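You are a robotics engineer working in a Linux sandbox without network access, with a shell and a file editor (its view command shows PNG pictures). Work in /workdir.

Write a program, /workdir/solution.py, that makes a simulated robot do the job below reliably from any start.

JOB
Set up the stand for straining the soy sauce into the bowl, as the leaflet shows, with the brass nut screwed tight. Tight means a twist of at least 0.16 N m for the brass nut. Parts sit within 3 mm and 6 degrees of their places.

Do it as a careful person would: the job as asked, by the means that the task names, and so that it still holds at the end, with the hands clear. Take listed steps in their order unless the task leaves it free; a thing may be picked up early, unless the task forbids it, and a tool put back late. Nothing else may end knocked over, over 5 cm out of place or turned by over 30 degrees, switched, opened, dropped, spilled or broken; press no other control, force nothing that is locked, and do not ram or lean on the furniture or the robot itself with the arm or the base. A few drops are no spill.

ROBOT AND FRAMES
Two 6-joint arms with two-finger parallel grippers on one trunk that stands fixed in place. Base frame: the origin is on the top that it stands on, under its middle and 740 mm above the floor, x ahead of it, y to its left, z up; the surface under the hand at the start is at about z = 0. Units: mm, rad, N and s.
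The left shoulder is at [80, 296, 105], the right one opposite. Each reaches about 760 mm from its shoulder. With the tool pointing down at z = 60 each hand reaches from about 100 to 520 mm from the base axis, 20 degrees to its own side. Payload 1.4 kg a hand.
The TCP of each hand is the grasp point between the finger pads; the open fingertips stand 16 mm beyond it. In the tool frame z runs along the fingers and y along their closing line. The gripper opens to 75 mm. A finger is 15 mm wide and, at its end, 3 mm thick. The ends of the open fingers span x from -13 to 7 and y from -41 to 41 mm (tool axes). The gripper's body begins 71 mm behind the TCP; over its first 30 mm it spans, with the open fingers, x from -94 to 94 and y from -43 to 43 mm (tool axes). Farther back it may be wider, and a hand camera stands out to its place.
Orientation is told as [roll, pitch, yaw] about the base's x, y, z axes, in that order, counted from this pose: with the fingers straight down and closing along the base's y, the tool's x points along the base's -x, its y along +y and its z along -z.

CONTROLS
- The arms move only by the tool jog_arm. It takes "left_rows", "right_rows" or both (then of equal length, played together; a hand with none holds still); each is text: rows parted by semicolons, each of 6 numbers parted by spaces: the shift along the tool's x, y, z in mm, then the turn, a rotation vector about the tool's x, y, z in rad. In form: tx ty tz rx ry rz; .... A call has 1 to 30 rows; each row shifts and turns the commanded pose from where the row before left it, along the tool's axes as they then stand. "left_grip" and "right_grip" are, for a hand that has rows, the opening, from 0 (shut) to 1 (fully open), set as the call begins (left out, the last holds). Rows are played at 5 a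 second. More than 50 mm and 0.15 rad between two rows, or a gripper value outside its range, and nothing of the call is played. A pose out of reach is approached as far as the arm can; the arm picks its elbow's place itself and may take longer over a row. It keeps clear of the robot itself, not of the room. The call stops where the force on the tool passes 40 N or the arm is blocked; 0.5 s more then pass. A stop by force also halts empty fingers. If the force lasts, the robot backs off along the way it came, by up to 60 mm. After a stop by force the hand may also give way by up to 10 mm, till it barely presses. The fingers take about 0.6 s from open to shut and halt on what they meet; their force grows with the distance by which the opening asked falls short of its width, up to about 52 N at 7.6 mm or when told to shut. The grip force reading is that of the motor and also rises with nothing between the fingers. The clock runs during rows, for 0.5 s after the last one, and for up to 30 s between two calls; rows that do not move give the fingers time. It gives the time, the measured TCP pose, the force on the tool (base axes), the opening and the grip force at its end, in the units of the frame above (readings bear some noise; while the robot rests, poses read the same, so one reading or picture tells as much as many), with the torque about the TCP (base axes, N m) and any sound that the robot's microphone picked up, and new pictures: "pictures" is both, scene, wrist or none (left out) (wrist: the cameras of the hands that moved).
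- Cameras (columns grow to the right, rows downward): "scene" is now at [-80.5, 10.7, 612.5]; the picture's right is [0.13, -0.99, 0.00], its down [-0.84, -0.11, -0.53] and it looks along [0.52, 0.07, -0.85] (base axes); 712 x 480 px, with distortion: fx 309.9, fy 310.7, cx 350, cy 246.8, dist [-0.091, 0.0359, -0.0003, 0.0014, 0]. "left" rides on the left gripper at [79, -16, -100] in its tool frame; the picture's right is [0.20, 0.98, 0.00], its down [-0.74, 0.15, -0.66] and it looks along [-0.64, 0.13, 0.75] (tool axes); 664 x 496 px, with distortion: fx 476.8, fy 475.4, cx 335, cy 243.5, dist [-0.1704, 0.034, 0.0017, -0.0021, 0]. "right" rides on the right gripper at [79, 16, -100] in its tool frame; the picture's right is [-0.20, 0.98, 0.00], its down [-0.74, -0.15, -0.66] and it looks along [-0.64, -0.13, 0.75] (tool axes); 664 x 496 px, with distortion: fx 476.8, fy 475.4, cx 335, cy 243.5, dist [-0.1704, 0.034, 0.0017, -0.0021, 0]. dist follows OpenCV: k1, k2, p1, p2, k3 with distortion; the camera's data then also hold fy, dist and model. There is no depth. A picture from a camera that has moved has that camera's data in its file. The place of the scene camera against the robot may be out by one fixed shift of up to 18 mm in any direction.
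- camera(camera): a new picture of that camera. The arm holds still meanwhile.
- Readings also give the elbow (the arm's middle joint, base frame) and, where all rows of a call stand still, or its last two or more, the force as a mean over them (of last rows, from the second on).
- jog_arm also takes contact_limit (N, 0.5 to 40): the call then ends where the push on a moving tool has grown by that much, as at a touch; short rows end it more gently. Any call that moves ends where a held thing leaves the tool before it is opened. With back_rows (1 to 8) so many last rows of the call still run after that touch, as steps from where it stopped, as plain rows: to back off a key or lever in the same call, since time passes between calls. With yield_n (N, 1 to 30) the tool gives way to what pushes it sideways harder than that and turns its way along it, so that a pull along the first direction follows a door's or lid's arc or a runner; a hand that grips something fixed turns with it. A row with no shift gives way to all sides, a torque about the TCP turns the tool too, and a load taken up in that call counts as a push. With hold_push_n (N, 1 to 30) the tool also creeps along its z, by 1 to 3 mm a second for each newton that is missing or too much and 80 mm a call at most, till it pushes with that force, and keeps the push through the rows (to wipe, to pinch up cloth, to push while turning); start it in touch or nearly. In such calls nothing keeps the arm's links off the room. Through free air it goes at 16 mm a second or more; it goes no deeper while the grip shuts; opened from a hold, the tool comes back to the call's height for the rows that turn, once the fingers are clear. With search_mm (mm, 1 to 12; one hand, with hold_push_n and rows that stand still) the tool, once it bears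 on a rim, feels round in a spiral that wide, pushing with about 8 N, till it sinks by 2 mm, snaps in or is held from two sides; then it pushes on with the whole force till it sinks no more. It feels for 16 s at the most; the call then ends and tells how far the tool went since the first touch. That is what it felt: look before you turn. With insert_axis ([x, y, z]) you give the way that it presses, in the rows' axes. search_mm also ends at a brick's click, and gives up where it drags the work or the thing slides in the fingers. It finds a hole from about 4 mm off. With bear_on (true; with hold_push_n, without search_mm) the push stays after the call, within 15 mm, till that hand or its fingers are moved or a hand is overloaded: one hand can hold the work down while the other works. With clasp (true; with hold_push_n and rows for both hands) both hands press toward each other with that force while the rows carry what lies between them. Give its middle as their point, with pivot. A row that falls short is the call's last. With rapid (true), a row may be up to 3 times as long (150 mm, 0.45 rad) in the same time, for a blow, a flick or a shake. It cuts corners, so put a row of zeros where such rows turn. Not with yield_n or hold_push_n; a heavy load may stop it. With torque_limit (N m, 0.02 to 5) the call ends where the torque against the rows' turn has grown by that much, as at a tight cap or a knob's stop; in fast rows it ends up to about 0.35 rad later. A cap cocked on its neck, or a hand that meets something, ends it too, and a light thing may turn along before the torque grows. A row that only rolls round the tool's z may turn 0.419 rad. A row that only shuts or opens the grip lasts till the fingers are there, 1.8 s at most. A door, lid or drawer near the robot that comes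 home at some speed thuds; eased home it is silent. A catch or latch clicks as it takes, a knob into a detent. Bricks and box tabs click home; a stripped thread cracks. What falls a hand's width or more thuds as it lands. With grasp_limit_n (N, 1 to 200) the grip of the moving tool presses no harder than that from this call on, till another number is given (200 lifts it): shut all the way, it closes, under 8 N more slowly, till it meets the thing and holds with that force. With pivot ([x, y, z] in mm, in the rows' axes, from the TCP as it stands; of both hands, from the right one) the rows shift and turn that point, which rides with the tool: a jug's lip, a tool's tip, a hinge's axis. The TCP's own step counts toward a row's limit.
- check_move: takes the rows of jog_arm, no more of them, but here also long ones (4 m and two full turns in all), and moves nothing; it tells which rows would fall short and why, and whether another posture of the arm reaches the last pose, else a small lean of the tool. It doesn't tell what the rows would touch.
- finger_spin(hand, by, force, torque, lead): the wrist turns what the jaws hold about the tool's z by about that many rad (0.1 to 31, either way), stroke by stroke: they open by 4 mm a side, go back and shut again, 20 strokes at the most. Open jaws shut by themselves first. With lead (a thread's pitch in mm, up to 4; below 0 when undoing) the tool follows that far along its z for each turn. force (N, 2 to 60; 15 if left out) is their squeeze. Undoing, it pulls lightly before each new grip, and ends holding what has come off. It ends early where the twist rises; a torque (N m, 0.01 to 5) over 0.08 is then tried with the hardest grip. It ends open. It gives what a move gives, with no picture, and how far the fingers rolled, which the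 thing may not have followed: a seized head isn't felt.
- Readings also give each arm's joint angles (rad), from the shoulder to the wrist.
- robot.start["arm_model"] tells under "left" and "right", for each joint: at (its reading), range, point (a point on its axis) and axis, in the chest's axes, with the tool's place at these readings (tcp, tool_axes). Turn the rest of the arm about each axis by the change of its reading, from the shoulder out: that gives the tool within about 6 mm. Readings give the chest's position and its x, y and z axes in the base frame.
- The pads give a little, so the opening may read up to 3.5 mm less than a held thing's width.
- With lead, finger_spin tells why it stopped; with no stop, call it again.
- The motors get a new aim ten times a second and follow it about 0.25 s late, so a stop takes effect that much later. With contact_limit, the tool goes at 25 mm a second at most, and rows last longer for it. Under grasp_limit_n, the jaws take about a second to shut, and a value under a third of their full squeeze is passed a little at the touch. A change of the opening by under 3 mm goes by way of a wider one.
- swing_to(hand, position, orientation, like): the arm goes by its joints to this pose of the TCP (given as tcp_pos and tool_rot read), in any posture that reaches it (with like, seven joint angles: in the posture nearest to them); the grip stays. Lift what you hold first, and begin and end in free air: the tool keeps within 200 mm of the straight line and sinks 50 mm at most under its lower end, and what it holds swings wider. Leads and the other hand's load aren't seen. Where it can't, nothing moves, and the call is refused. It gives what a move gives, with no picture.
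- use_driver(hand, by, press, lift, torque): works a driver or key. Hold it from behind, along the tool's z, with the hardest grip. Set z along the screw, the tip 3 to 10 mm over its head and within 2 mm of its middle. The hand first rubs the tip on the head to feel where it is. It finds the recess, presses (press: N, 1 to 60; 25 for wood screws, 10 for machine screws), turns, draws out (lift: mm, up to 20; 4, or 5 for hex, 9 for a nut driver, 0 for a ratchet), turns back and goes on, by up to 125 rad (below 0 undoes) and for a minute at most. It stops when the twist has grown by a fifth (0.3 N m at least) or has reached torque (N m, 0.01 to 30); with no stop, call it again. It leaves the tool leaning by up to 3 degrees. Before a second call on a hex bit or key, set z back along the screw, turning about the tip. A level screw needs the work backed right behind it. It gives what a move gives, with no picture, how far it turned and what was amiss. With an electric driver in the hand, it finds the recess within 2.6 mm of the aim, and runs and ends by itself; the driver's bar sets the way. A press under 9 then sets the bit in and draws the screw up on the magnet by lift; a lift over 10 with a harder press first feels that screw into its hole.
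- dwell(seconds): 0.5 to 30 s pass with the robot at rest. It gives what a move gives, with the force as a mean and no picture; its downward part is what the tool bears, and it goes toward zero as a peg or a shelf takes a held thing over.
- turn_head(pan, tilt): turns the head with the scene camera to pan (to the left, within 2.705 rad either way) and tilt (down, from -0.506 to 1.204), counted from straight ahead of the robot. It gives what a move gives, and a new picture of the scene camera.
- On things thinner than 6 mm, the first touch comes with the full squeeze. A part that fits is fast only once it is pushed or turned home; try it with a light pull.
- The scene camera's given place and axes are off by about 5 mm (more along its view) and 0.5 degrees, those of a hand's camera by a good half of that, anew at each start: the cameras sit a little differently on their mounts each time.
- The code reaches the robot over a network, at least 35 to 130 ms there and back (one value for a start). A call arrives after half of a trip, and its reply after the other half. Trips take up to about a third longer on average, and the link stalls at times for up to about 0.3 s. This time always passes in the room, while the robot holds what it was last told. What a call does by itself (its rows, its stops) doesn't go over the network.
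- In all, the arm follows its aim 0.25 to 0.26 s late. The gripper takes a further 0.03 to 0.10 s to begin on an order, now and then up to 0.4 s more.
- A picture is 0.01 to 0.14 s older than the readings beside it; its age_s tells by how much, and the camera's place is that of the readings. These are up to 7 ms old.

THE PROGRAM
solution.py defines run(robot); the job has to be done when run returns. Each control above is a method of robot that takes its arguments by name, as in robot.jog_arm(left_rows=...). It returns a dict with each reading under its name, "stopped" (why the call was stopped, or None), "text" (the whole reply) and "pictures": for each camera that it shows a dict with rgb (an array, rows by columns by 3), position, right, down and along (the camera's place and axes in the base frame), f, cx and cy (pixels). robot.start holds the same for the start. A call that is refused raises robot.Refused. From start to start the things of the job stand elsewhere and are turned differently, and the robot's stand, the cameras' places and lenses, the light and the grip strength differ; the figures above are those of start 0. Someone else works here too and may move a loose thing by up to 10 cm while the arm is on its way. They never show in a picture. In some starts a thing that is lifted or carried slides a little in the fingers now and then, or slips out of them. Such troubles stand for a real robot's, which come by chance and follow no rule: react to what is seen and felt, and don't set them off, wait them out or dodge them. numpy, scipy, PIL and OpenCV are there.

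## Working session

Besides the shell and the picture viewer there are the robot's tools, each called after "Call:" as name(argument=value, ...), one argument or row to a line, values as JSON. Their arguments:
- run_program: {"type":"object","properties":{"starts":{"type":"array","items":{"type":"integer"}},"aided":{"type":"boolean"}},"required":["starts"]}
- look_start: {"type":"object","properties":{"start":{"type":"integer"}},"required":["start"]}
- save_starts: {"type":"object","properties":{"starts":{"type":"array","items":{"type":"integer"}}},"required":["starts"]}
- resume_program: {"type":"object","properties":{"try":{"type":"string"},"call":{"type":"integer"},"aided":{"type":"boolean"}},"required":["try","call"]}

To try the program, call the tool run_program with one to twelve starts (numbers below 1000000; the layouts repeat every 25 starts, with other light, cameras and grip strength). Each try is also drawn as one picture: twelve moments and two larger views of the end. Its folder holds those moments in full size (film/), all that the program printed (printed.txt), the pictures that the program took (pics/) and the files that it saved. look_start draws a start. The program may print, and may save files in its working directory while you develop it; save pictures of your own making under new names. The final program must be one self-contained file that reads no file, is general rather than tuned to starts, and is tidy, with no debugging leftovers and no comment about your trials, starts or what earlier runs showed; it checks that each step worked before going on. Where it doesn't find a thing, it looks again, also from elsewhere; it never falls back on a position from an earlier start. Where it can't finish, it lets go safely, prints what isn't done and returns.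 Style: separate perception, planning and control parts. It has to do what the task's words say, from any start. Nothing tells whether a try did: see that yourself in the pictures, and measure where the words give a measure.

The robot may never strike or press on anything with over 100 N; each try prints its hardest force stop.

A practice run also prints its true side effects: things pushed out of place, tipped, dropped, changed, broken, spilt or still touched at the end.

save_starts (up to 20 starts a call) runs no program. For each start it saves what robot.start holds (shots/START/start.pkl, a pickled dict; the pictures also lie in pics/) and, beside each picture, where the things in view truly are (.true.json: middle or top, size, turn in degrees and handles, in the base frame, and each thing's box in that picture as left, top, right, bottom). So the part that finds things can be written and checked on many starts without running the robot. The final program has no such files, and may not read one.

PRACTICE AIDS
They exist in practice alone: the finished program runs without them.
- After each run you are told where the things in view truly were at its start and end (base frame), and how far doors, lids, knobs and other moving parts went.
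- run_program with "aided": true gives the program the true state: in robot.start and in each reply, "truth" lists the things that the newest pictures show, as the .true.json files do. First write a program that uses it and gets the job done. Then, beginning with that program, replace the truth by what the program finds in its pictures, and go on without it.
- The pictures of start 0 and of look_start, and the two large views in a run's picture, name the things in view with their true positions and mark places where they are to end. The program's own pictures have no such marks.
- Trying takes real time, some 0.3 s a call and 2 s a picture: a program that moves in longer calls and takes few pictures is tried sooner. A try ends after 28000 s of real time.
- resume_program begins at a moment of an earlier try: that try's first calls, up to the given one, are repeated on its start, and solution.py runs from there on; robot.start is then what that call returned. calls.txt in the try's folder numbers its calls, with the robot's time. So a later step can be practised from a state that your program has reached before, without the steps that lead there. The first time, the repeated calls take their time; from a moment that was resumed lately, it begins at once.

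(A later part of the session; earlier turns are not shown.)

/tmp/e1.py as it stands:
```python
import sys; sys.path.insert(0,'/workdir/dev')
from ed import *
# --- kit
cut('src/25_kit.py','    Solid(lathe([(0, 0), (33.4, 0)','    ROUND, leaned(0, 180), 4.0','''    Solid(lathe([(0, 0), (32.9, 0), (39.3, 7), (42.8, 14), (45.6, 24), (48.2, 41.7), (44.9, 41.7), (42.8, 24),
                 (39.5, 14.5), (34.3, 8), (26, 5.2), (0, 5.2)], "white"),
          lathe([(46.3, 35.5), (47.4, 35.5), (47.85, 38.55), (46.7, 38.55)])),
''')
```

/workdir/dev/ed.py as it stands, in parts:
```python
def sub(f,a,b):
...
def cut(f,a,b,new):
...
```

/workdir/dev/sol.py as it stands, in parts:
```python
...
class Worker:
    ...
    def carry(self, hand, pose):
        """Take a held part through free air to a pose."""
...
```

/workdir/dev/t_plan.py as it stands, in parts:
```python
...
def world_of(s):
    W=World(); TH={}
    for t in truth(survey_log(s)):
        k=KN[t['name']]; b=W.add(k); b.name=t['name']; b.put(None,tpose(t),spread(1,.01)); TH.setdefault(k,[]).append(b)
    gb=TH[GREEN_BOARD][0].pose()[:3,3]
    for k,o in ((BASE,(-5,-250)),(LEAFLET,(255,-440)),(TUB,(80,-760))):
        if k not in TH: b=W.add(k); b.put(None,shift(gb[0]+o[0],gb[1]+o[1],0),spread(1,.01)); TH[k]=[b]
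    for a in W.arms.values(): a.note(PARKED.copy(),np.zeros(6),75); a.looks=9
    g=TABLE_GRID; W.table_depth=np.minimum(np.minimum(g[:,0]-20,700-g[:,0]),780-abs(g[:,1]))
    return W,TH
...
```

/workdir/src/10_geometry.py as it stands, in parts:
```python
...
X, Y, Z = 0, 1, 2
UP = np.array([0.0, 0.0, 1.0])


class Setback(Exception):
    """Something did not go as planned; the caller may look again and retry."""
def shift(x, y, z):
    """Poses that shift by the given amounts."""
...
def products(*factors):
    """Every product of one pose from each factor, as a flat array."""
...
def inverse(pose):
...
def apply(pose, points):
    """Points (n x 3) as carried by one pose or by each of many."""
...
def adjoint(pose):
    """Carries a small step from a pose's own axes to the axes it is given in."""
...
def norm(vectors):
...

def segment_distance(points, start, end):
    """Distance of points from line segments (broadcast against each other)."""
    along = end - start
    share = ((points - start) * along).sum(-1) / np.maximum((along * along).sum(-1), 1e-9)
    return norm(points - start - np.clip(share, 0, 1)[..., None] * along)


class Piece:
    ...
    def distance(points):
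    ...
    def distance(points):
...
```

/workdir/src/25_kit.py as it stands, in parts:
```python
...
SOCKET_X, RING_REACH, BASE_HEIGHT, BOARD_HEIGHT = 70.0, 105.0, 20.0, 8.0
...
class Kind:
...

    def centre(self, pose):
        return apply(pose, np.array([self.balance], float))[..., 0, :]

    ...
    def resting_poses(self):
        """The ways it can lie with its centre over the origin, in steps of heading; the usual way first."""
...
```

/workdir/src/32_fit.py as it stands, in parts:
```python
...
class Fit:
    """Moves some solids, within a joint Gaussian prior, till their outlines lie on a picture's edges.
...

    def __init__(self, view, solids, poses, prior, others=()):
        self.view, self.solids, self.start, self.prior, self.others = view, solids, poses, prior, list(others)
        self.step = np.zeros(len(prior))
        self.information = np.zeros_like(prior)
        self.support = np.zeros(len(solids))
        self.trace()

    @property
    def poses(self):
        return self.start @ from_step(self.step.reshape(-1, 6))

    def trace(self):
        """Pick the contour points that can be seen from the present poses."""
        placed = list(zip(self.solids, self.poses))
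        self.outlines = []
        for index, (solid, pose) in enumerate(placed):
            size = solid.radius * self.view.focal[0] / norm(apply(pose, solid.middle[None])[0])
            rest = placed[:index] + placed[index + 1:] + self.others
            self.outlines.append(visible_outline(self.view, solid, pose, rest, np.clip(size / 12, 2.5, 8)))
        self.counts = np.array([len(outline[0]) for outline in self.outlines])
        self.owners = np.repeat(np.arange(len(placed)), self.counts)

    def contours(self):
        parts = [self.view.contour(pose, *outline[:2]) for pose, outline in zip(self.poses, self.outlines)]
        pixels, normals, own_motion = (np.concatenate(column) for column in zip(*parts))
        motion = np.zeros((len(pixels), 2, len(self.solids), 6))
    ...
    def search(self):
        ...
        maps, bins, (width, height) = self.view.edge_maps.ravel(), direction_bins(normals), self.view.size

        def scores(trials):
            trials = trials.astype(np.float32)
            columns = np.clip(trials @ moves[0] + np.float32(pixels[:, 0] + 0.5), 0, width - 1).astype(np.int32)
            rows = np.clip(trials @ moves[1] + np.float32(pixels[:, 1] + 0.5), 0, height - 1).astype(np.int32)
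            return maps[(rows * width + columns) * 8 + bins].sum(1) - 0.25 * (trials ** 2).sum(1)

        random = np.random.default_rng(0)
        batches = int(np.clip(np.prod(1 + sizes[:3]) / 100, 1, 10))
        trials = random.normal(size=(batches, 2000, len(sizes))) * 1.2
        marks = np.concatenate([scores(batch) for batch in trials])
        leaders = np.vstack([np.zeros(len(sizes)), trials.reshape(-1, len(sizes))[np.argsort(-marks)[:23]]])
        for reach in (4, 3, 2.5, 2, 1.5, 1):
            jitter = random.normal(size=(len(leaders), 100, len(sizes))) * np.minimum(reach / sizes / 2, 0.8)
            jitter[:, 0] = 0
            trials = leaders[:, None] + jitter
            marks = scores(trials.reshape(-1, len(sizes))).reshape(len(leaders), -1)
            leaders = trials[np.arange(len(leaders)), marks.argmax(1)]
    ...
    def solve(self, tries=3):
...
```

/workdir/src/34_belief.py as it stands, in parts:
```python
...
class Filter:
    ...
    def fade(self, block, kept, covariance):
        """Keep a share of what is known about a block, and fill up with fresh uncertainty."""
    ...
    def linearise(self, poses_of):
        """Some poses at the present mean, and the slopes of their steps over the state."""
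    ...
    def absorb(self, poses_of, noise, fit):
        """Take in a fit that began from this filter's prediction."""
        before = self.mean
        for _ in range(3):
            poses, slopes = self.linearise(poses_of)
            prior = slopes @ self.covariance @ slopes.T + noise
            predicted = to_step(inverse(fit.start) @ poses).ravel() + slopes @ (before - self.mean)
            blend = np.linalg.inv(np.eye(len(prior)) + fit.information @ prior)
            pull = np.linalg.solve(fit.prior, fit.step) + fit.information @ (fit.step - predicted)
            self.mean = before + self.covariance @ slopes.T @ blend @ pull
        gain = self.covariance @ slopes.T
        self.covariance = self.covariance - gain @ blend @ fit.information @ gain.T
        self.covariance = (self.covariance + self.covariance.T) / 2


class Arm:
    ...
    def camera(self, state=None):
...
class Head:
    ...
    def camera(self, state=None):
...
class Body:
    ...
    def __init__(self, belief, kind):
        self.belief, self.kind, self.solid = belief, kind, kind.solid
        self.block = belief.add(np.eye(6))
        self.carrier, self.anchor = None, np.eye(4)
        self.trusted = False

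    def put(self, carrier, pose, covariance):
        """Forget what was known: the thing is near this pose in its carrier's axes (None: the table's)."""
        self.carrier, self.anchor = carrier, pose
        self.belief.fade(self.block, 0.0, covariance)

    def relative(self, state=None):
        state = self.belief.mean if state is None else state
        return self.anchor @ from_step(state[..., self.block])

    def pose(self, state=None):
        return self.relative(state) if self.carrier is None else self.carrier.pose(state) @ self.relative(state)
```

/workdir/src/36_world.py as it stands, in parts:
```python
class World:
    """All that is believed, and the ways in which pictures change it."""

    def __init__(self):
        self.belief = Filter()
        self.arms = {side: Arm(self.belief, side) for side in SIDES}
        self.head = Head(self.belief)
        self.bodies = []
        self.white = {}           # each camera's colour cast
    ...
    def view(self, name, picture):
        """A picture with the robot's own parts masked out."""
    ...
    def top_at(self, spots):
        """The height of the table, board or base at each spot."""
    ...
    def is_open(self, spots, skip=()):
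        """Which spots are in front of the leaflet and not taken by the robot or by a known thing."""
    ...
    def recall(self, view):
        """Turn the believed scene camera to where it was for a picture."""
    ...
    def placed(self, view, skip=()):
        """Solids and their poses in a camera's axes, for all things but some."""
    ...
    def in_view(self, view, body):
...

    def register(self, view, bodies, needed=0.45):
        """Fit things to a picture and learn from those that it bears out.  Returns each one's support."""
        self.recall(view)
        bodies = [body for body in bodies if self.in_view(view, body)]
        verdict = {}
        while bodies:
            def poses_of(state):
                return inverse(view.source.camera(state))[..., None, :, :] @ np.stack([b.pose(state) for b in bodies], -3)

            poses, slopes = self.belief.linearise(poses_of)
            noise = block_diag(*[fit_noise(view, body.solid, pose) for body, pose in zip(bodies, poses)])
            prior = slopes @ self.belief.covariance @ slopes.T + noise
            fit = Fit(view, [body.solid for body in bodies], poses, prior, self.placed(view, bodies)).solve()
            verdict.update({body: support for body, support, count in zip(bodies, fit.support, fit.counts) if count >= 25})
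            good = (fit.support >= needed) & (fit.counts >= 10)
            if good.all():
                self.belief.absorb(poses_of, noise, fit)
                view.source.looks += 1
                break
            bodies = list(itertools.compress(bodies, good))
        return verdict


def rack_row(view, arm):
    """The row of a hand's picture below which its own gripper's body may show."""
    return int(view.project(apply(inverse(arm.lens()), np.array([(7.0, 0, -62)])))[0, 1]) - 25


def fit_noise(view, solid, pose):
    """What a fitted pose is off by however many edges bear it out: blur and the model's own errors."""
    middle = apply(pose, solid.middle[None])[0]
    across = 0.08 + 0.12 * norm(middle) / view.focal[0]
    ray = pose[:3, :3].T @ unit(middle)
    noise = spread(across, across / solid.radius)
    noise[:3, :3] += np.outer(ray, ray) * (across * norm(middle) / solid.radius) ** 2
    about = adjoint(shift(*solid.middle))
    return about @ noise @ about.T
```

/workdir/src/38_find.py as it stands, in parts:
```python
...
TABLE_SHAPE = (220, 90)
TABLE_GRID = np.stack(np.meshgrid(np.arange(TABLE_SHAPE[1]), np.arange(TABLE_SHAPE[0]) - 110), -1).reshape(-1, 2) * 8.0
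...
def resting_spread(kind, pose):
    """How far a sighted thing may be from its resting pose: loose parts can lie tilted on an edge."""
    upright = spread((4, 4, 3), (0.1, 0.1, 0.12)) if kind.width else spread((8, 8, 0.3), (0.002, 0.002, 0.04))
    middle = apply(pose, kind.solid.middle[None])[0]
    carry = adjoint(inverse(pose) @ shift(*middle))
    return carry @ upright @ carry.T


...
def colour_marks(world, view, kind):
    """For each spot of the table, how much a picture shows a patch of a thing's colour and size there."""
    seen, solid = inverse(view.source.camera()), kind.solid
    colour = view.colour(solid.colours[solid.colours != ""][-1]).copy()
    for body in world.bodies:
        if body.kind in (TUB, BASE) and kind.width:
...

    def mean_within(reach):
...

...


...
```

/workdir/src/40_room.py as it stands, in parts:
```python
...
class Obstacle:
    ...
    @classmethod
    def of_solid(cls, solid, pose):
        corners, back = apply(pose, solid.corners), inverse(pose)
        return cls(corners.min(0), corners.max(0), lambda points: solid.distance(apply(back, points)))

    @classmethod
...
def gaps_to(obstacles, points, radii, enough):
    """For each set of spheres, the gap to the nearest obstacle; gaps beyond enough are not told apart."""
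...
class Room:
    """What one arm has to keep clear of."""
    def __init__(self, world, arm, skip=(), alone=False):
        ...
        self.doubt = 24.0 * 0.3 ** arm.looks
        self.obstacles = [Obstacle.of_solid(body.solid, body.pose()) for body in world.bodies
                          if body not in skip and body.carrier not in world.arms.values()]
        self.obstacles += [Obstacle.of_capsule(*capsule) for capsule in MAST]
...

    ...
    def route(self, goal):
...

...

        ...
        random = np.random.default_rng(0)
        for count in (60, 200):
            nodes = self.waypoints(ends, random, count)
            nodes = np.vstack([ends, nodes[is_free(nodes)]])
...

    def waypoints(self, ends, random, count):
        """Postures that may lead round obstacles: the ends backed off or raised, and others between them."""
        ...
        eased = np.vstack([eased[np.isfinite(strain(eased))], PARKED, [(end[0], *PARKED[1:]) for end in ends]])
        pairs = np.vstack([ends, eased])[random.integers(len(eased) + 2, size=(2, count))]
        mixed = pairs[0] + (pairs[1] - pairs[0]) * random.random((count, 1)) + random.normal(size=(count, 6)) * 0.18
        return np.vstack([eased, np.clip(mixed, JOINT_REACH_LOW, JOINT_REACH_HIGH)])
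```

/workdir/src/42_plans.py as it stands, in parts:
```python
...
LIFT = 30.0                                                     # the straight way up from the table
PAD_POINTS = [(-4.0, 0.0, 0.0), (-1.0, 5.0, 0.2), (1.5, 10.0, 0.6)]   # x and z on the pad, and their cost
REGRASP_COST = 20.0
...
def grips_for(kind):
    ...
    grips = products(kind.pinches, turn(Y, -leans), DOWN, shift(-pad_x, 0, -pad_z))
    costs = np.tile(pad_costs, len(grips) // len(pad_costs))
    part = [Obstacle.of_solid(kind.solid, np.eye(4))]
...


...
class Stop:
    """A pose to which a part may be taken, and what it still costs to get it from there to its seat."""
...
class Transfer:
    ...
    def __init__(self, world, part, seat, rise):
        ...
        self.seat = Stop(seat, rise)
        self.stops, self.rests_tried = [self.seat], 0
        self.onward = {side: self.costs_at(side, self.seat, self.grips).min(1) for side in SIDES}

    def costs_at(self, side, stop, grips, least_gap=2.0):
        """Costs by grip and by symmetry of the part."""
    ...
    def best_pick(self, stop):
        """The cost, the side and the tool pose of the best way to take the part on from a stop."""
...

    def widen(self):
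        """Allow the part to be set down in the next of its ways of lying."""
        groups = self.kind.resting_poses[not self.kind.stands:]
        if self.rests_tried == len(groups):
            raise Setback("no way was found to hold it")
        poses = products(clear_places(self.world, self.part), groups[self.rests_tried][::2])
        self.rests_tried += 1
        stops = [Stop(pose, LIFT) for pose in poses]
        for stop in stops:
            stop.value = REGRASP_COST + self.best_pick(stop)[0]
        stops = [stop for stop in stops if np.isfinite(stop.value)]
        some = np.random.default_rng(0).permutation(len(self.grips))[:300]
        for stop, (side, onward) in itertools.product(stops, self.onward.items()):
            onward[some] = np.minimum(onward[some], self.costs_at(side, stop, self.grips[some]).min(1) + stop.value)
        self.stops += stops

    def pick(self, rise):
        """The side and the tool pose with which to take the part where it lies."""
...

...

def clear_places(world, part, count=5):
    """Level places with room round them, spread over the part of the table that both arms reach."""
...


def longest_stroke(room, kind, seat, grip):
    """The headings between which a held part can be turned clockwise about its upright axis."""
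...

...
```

```bash
cd /workdir/dev; cat >> /tmp/e1.py <<'E'
sub('src/25_kit.py','''    def centre(self, pose):
''','''    @property
    def colour(self):
        """The colour by which it is sought."""
        return self.solid.colours[self.solid.colours != ""][-1]

    def centre(self, pose):
''')
sub('src/38_find.py','view.colour(solid.colours[solid.colours != ""][-1]).copy()','view.colour(kind.colour).copy()')
# --- geometry
sub('src/10_geometry.py','''def segment_distance(''','''def carried(pose, covariance):
    """The covariance of a step in a pose's own axes, as it reads in the axes that the pose is given in."""
    return adjoint(pose) @ covariance @ adjoint(pose).T


def segment_distance(''')
sub('src/10_geometry.py','UP = np.array([0.0, 0.0, 1.0])\n','UP = np.array([0.0, 0.0, 1.0])\nRANDOM = np.random.default_rng(0)\n')
sub('src/36_world.py','''    about = adjoint(shift(*solid.middle))
    return about @ noise @ about.T''','''    return carried(shift(*solid.middle), noise)''')
sub('src/38_find.py','''    carry = adjoint(inverse(pose) @ shift(*middle))
    return carry @ upright @ carry.T''','''    return carried(inverse(pose) @ shift(*middle), upright)''')
# --- fit
sub('src/32_fit.py','''    def trace(self):''','''    @property
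    def pull(self):
        """The slope of the picture's log likelihood at the starting poses."""
        return np.linalg.solve(self.prior, self.step) + self.information @ self.step

    def evidence(self, prior):
        """The log likelihood of the picture under another prior."""
        blend = np.eye(len(prior)) + self.information @ prior
        return 0.5 * (self.pull @ prior @ np.linalg.solve(blend, self.pull) - np.linalg.slogdet(blend)[1])

    def trace(self):''')
sub('src/34_belief.py','''            pull = np.linalg.solve(fit.prior, fit.step) + fit.information @ (fit.step - predicted)
            self.mean = before + self.covariance @ slopes.T @ blend @ pull''','''            self.mean = before + self.covariance @ slopes.T @ blend @ (fit.pull - fit.information @ predicted)''')
cut('src/34_belief.py','        self.carrier, self.anchor = None, np.eye(4)','    def relative(','''        self.carrier, self.anchor = None, np.eye(4)
        self.slip = None   # the covariance of a sudden move on its carrier
        self.trusted = False

    def put(self, carrier, pose, covariance, slip=None):
        """Forget what was known: the thing is near this pose in its carrier's axes (None: the table's)."""
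        self.carrier, self.anchor, self.slip = carrier, pose, slip
        self.belief.fade(self.block, 0.0, covariance)

    def loosen(self, share=1.0):
        """Allow for a share of a slip."""
        self.belief.covariance[self.block, self.block] += share ** 2 * self.slip

''')
cut('src/36_world.py','    def register(','def rack_row','''    def register(self, view, bodies):
        """Fit things to a picture and learn from those that it bears out.  Returns each one's support."""
        self.recall(view)
        bodies = [body for body in bodies if self.in_view(view, body)]
        verdict = {}
        while bodies:
            def poses_of(state):
                return inverse(view.source.camera(state))[..., None, :, :] @ np.stack([b.pose(state) for b in bodies], -3)

            poses, slopes = self.belief.linearise(poses_of)
            noise = block_diag(*[fit_noise(view, body.solid, pose) for body, pose in zip(bodies, poses)])
            steady = slopes @ self.belief.covariance @ slopes.T + noise
            slips = {body: slopes[:, body.block] @ body.slip @ slopes[:, body.block].T
                     for body in self.bodies if body.slip is not None}
            fit = Fit(view, [body.solid for body in bodies], poses, steady + sum(slips.values()),
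                      self.placed(view, bodies)).solve()
            verdict.update({body: support for body, support, count in zip(bodies, fit.support, fit.counts) if count >= 25})
            good = (fit.support >= SEEN) & (fit.counts >= 10)
            if good.all():
                for body in slipped(fit, steady, slips):
                    body.loosen()
                self.belief.absorb(poses_of, noise, fit)
                view.source.looks += 1
                break
            bodies = list(itertools.compress(bodies, good))
        return verdict

    def relocate(self, view, body, candidates, covariance, least=0.6):
        """Seek a carried thing near some poses in its carrier's axes.  Returns whether it was found."""
        carrier = inverse(view.source.camera()) @ body.carrier.pose()
        fits = [Fit(view, [body.solid], pose[None], covariance, self.placed(view, [body])).solve(tries=1)
                for pose in carrier @ candidates]
        best = max(fits, key=lambda fit: fit.support[0] * fit.counts[0] / (fit.counts[0] + 20))
        if best.support[0] < least or best.counts[0] < 25:
            return False
        body.put(body.carrier, inverse(carrier) @ best.poses[0], covariance, body.slip)
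        return self.register(view, [body]).get(body, 0.0) >= SEEN


def slipped(fit, prior, slips):
    """The things that have slipped: those whose slips, added to a prior, explain a fit better."""
    slips = dict(slips)
    while slips:
        body = max(slips, key=lambda each: fit.evidence(prior + slips[each]))
        if fit.evidence(prior + slips[body]) < fit.evidence(prior) + 1:
            return
        prior = prior + slips.pop(body)
        yield body


''')
sub('src/36_world.py','class World:','''SEEN = 0.45   # the share of a thing's outline that must lie on edges for a picture to bear it out


class World:''')
# --- room
sub('src/40_room.py','''    def of_solid(cls, solid, pose):
        corners, back = apply(pose, solid.corners), inverse(pose)
        return cls(corners.min(0), corners.max(0), lambda points: solid.distance(apply(back, points)))
''','''    def of_solid(cls, solid, pose, margin=0.0):
        corners, back = apply(pose, solid.corners), inverse(pose)
        return cls(corners.min(0) - margin, corners.max(0) + margin,
                   lambda points: solid.distance(apply(back, points)) - margin)
''')
sub('src/40_room.py','''        self.obstacles = [Obstacle.of_solid(body.solid, body.pose()) for body in world.bodies
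                          if body''','''        self.obstacles = [Obstacle.of_solid(body.solid, body.pose(), 0 if body.trusted else 8) for body in world.bodies
                          if body''')
sub('src/40_room.py','''        random = np.random.default_rng(0)
        for count in (60, 200):
            nodes = self.waypoints(ends, random, count)''','''        for count in (60, 200):
            nodes = self.waypoints(ends, count)''')
sub('src/40_room.py','def waypoints(self, ends, random, count)','def waypoints(self, ends, count)')
sub('src/40_room.py','random.integers(len','RANDOM.integers(len')
sub('src/40_room.py','random.random((count, 1)) + random.normal(','RANDOM.random((count, 1)) + RANDOM.normal(')
# --- plans
sub('src/42_plans.py','''PAD_POINTS = [(-4.0, 0.0, 0.0), (-1.0, 5.0, 0.2), (1.5, 10.0, 0.6)]   # x and z on the pad, and their cost''',
'''PAD_POINTS = [(-4.0, 0.0, 0.0), (-1.0, 5.0, 0.2), (1.5, 10.0, 0.8)]   # x and z on the pad, and their cost''')
sub('src/42_plans.py','costs = np.tile(pad_costs, len(grips) // len(pad_costs))','costs = np.tile(pad_costs * (0.5 + (kind.width / 28) ** 2), len(grips) // len(pad_costs))')
sub('src/42_plans.py','self.stops, self.rests_tried = [self.seat], 0','self.stops, self.spare = [self.seat], spare_poses(world, part)')
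cut('src/42_plans.py','    def widen(self):','    def pick(self','''    def widen(self):
        """Allow the part to be set down in some more places."""
        poses = next(self.spare, None)
        if poses is None:
            raise Setback("no way was found to hold it")
        stops = [Stop(pose, LIFT) for pose in poses]
        for stop in stops:
            stop.value = REGRASP_COST + self.best_pick(stop)[0]
        stops = [stop for stop in stops if np.isfinite(stop.value)]
        some = RANDOM.permutation(len(self.grips))[:400]
        for stop, (side, onward) in itertools.product(stops, self.onward.items()):
            onward[some] = np.minimum(onward[some], self.costs_at(side, stop, self.grips[some]).min(1) + stop.value)
        self.stops += stops

''')
cut('src/42_plans.py','def clear_places(','def longest_stroke','''def clear_places(world, part):
    """Level places with room round them, best first, spread over the part of the table that the arms reach."""
    heights = world.top_at(TABLE_GRID).reshape(TABLE_SHAPE).astype(np.float32)
    free = (world.is_open(TABLE_GRID, [part]) & (world.table_depth > 20)).reshape(TABLE_SHAPE) & (heights < BASE_HEIGHT)
    level = cv2.morphologyEx(heights, cv2.MORPH_GRADIENT, np.ones((3, 3))) == 0
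    space, flat = (8 * cv2.distanceTransform(mask.astype(np.uint8), cv2.DIST_L2, 3).ravel() for mask in (free, level))
    radius = min(part.solid.radius, 45)
    marks = np.minimum(space - radius, 50) + 0.3 * np.minimum(flat, 90) - 0.15 * norm((TABLE_GRID - (330, 0)) * (1.5, 0.6))
    marks[(flat < radius + 4) | (space < radius + 15) | (TABLE_GRID[:, 0] > 470)] = -np.inf
    places = []
    while len(places) < 16 and np.isfinite(marks.max()):
        places.append(shift(*TABLE_GRID[marks.argmax()], heights.ravel()[marks.argmax()]))
        marks[norm(TABLE_GRID - places[-1][:2, 3]) < 80] = -np.inf
    return places


def spare_poses(world, part):
    """Batches of poses in which a part could be set down safely: first the usual way, then in other ways."""
    places, room = clear_places(world, part), Room(world, world.arms["left"], [part], alone=True)
    for group, first in itertools.product(part.kind.resting_poses[not part.kind.stands:], range(0, len(places), 4)):
        poses = products(places[first:first + 4], group[RANDOM.integers(2) if len(group) > 1 else 0::2])
        clouds = apply(poses, part.solid.cloud)
        tops = world.top_at(clouds[..., :2].reshape(-1, 2)).reshape(len(poses), -1)
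        gaps = gaps_to(room.obstacles, clouds + 16 * UP, np.zeros(clouds.shape[1]), 16.0)
        yield poses[(np.ptp(tops, axis=1) == 0) & (gaps > 14)]


''')
E
python3 /tmp/e1.py; cd ..; python3 build.py; cd dev; sed -i "s/b=W.add(k); b.name/b=W.add(k); b.trusted=k not in (TUB,LEAFLET); b.name/; s/b=W.add(k); b.put(None,shift(gb/b=W.add(k); b.trusted=k is BASE; b.put(None,shift(gb/" t_plan.py; pkill -f t_plan.py; (OMP_NUM_THREADS=1 python3 t_plan.py 5 14 15 21 | cut -c1-330 | grep -v "^[a-z]")
```

```text
== layout 5 [360. 270.]
  bowl       0.7s [16, 0]  l lean 31 tcp [-41. -20.  35.] gap 12/12 az -15 q [-0.34 -0.42  2.41  0.59  0.04  0.23] r23 wit 4.6 d352 el25 x60 r2 back2
  post       0.5s [147, 47]  l lean 66 tcp [ -2.  -0. 171.] gap 12/12 az 0 q [-0.13 -0.4   2.07  0.3   0.12 -0.05] r23 wit 1.5 d275 el45 x70 r2 back2
  lower arm  4.9s [5, 14]  l lean 30 tcp [ 0.  3. 32.] gap 12/12 az -105 q [-0.65  0.96  0.63  1.32 -0.48  1.13] r24 back2 REGRASP l lean 48 tcp [-4.  0. 37.] gap 12/6 az 0 q [-0.11 -0.12  1.49  0.92  0.08 -0.07] r23 wit 1.0 d220 el6 x82 r2 back3
  funnel     1.7s [20, 14]  l lean 45 tcp [-2.  2. 75.] gap 12/5 az -60 q [ 0.49 -0.23  2.05  1.28 -0.78 -1.62] r24 wit 0.5 d220 el15 x83 r2 back2
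  gauze disc 1.1s [59, 23]  l lean 42 tcp [-2. -4. 27.] gap 12/7 az -0 q [-0.16 -0.53  2.16  0.77  0.11 -0.12] r23 wit 0.8 d220 el15 x66 r2 back2
  spacer     0.8s [14, 9]  l lean 45 tcp [ 6. -0. 21.] gap 5/10 az -0 q [-0.11 -0.1   1.51  0.94  0.07 -0.08] r23 wit 1.0 d220 el6 x82 r2 back2
  upper arm  0.7s [34, 14]  l lean 48 tcp [-3.  0. 31.] gap 12/12 az -0 q [-0.11 -0.12  1.52  0.89  0.08 -0.07] r23 wit 1.0 d220 el6 x82 r2 back2
  nut        7.4s [44, 18]  l lean 0 tcp [ 1. -1. 23.] gap 3/7 az -135 q [-0.94  0.56  1.35  1.22  0.    1.42] r23 stroke [-3.93] back2 REGRASP l lean 48 tcp [-3. -6. 21.] gap 5/12 az 0 q [-0.11 -0.15  1.58  0.85  0.08 -0.07] r23 stroke [-1.75] wit 1.1 d275 el15 x68 r2 back2
  cup        0.7s [28, 11]  l lean 30 tcp [ 2. -3. 47.] gap 12/6 az 30 q [-0.24 -0.19  1.56  1.36  0.35 -0.69] r23 wit 1.6 d275 el6 x66 r2 back2
  basket     1.2s [27, 16]  l lean 48 tcp [ 3. -6. 36.] gap 12/6 az -0 q [-0.18 -0.55  1.92  0.92  0.13 -0.12] r23 wit 1.0 d275 el15 x68 r2 back2
== layout 14 [ 360. -230.]
  bowl       0.8s [10, 16]  r lean 31 tcp [-3. 46. 35.] gap 12/12 az 15 q [ 0.52 -0.34  2.36  0.57 -0.13 -0.08] r23 wit 4.6 d352 el25 x73 r2 back2
  post       0.7s [72, 148]  r lean 66 tcp [ -2.   0. 171.] gap 12/12 az 0 q [ 0.29 -0.36  2.05  0.3  -0.27  0.12] r32 wit 1.0 d275 el25 x65 r2 back2
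  lower arm  1.3s [25, 5]  l lean 18 tcp [-4.  0. 33.] gap 12/12 az 60 q [-0.24 -0.44  2.38  1.09  0.3  -1.27] r22 back2 REGRASP r lean 48 tcp [-4.  0. 37.] gap 12/6 az 0 q [ 0.25 -0.1   1.46  0.93 -0.19  0.17] r23 wit 1.0 d220 el6 x82 r2 back3
  funnel     1.2s [15, 19]  r lean 24 tcp [ 2.  1. 81.] gap 11/7 az 15 q [ 0.26 -0.18  1.67  1.21  0.   -0.  ] r23 wit 0.7 d220 el15 x63 r2 back2
  gauze disc 1.2s [27, 62]  r lean 30 tcp [-2.  2. 28.] gap 12/6 az 15 q [ 0.26 -0.31  1.94  0.97  0.   -0.  ] r23 wit 0.7 d220 el15 x64 r2 back2
  spacer     0.6s [15, 14]  r lean 48 tcp [ 0.  6. 21.] gap 5/10 az -0 q [ 0.25 -0.12  1.56  0.87 -0.19  0.17] r23 wit 1.0 d220 el6 x82 r2 back2
  upper arm  0.5s [27, 33]  r lean 48 tcp [-3.  0. 31.] gap 12/12 az 0 q [ 0.25 -0.1   1.49  0.91 -0.19  0.17] r23 wit 1.0 d220 el6 x82 r2 back2
  nut        0.9s [23, 44]  r lean 42 tcp [ 0. -6. 21.] gap 6/12 az -0 q [ 0.24 -0.02  1.4   1.03 -0.16  0.18] r23 stroke [-1.57] wit 1.1 d275 el15 x66 r2 back2
  cup        0.8s [86, 24]  r lean 24 tcp [ 1. -2. 48.] gap 12/7 az 30 q [ 0.23 -0.13  1.5   1.36  0.12 -0.27] r23 wit 0.7 d275 el15 x76 r2 back2
  basket     1.4s [18, 25]  r lean 42 tcp [ 3.  5. 36.] gap 12/7 az 15 q [ 0.26 -0.43  1.8   1.02  0.   -0.  ] r23 wit 0.7 d220 el6 x67 r2 back2
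== layout 15 [360. 270.]
  bowl       0.6s [16, 0]  l lean 31 tcp [ 9. 45. 35.] gap 12/12 az 0 q [ 0.13 -0.41  2.4   0.59 -0.06 -0.19] r23 wit 3.4 d275 el68 x64 r2 back2
  post       0.4s [147, 8]  l lean 66 tcp [ -2.   0. 171.] gap 12/12 az 0 q [-0.13 -0.4   2.07  0.3   0.12 -0.05] r23 wit 1.1 d275 el25 x65 r3 back2
  lower arm  6.1s [5, 0]  l lean 36 tcp [-0.  3. 32.] gap 12/4 az -120 q [-1.12  0.94  0.73  1.06 -0.51  0.87] r24 back3 REGRASP l lean 48 tcp [-4.  0. 37.] gap 12/6 az 0 q [-0.11 -0.12  1.49  0.92  0.08 -0.07] r24 wit 1.0 d220 el6 x82 r2 back3
  funnel     1.9s [20, 14]  l lean 45 tcp [ 3.  1. 75.] gap 12/5 az -60 q [ 0.49 -0.24  2.05  1.28 -0.78 -1.62] r24 wit 0.5 d220 el15 x83 r2 back2
  gauze disc 1.3s [59, 23]  l lean 42 tcp [-3.  3. 27.] gap 12/7 az -0 q [-0.16 -0.53  2.16  0.77  0.11 -0.12] r23 wit 0.8 d220 el15 x66 r2 back2
  spacer     6.2s [14, 9]  l lean 0 tcp [ 1. -0. 23.] gap 7/7 az 45 q [-0.55  0.36  1.64  1.13  0.   -1.33] r24 back2 REGRASP l lean 48 tcp [ 0.  6. 21.] gap 5/10 az -0 q [-0.11 -0.15  1.59  0.85  0.08 -0.07] r23 wit 1.0 d220 el6 x82 r2 back2
  upper arm  0.4s [34, 14]  l lean 48 tcp [-3.  0. 31.] gap 12/12 az 0 q [-0.11 -0.12  1.52  0.89  0.08 -0.07] r23 wit 1.0 d220 el6 x82 r2 back2
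  nut        6.2s [44, 18]  l lean 0 tcp [-1. -1. 23.] gap 7/7 az -105 q [-0.8   0.39  1.61  1.14  0.    1.03] r33 stroke [-3.84] back2 REGRASP l lean 48 tcp [-2.  6. 21.] gap 5/12 az -0 q [-0.11 -0.15  1.58  0.85  0.08 -0.07] r23 stroke [-1.75] wit 1.1 d275 el15 x68 r2 back2
  cup        0.7s [28, 11]  l lean 30 tcp [-2. -3. 47.] gap 12/6 az -30 q [-0.03 -0.23  1.61  1.28 -0.24  0.44] r23 wit 0.7 d275 el15 x78 r2 back2
  basket     1.4s [27, 16]  l lean 42 tcp [ 5.  1. 36.] gap 12/6 az 0 q [-0.16 -0.45  1.81  1.03  0.11 -0.12] r23 wit 1.0 d275 el15 x66 r2 back2
== layout 21 [ 310. -180.]
  bowl       0.8s [16, 16]  r lean 31 tcp [-41. -20.  35.] gap 12/12 az 30 q [ 0.21 -0.45  2.43  0.63  0.16  0.03] r23 wit 3.6 d352 el68 x59 r2 back2
  post       0.7s [111, 163]  r lean 54 tcp [ -2.   0. 144.] gap 12/12 az 0 q [ 0.52 -0.33  1.97  0.61 -0.42  0.33] r32 wit 1.0 d275 el25 x59 r2 back3
  lower arm  1.2s [36, 5]  l lean 24 tcp [-4.  0. 32.] gap 12/12 az 0 q [-0.47  0.26  1.75  0.74  0.19 -0.43] r22 back2 REGRASP r lean 48 tcp [-4.  0. 37.] gap 12/6 az 0 q [ 0.5  -0.18  1.53  1.01 -0.36  0.35] r23 wit 0.9 d220 el6 x82 r2 back3
  funnel     1.4s [17, 15]  r lean 45 tcp [ 2.  1. 75.] gap 12/5 az -15 q [ 1.16 -0.43  2.18  1.24 -0.77 -1.77] r24 wit 0.7 d275 el15 x78 r2 back2
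  gauze disc 1.2s [36, 53]  r lean 24 tcp [ 3. -1. 28.] gap 12/7 az 30 q [ 0.51 -0.31  1.91  1.11  0.01 -0.02] r23 wit 0.5 d220 el15 x76 r2 back2
  spacer     0.9s [24, 14]  r lean 36 tcp [-5.  0. 22.] gap 5/10 az -0 q [ 0.44 -0.01  1.33  1.23 -0.25  0.37] r33 wit 0.9 d220 el6 x81 r2 back3
  upper arm  0.6s [43, 33]  r lean 48 tcp [-3.  0. 31.] gap 12/12 az 0 q [ 0.49 -0.19  1.55  0.98 -0.36  0.35] r23 wit 0.9 d220 el6 x82 r2 back2
  nut        0.8s [29, 43]  r lean 36 tcp [ 5.  1. 22.] gap 6/11 az 15 q [ 0.38 -0.05  1.37  1.18 -0.07  0.1 ] r23 stroke [-1.22] wit 0.8 d220 el6 x66 r2 back2
  cup        0.7s [104, 18]  r lean 24 tcp [ 1. -2. 48.] gap 12/7 az 30 q [ 0.51 -0.23  1.58  1.36  0.01 -0.02] r23 wit 0.7 d275 el15 x76 r2 back2
  basket     1.2s [22, 17]  r lean 42 tcp [-6.  0. 36.] gap 12/7 az 30 q [ 0.5  -0.52  1.85  1.07  0.01 -0.02] r23 wit 0.6 d220 el6 x67 r2 back2
```

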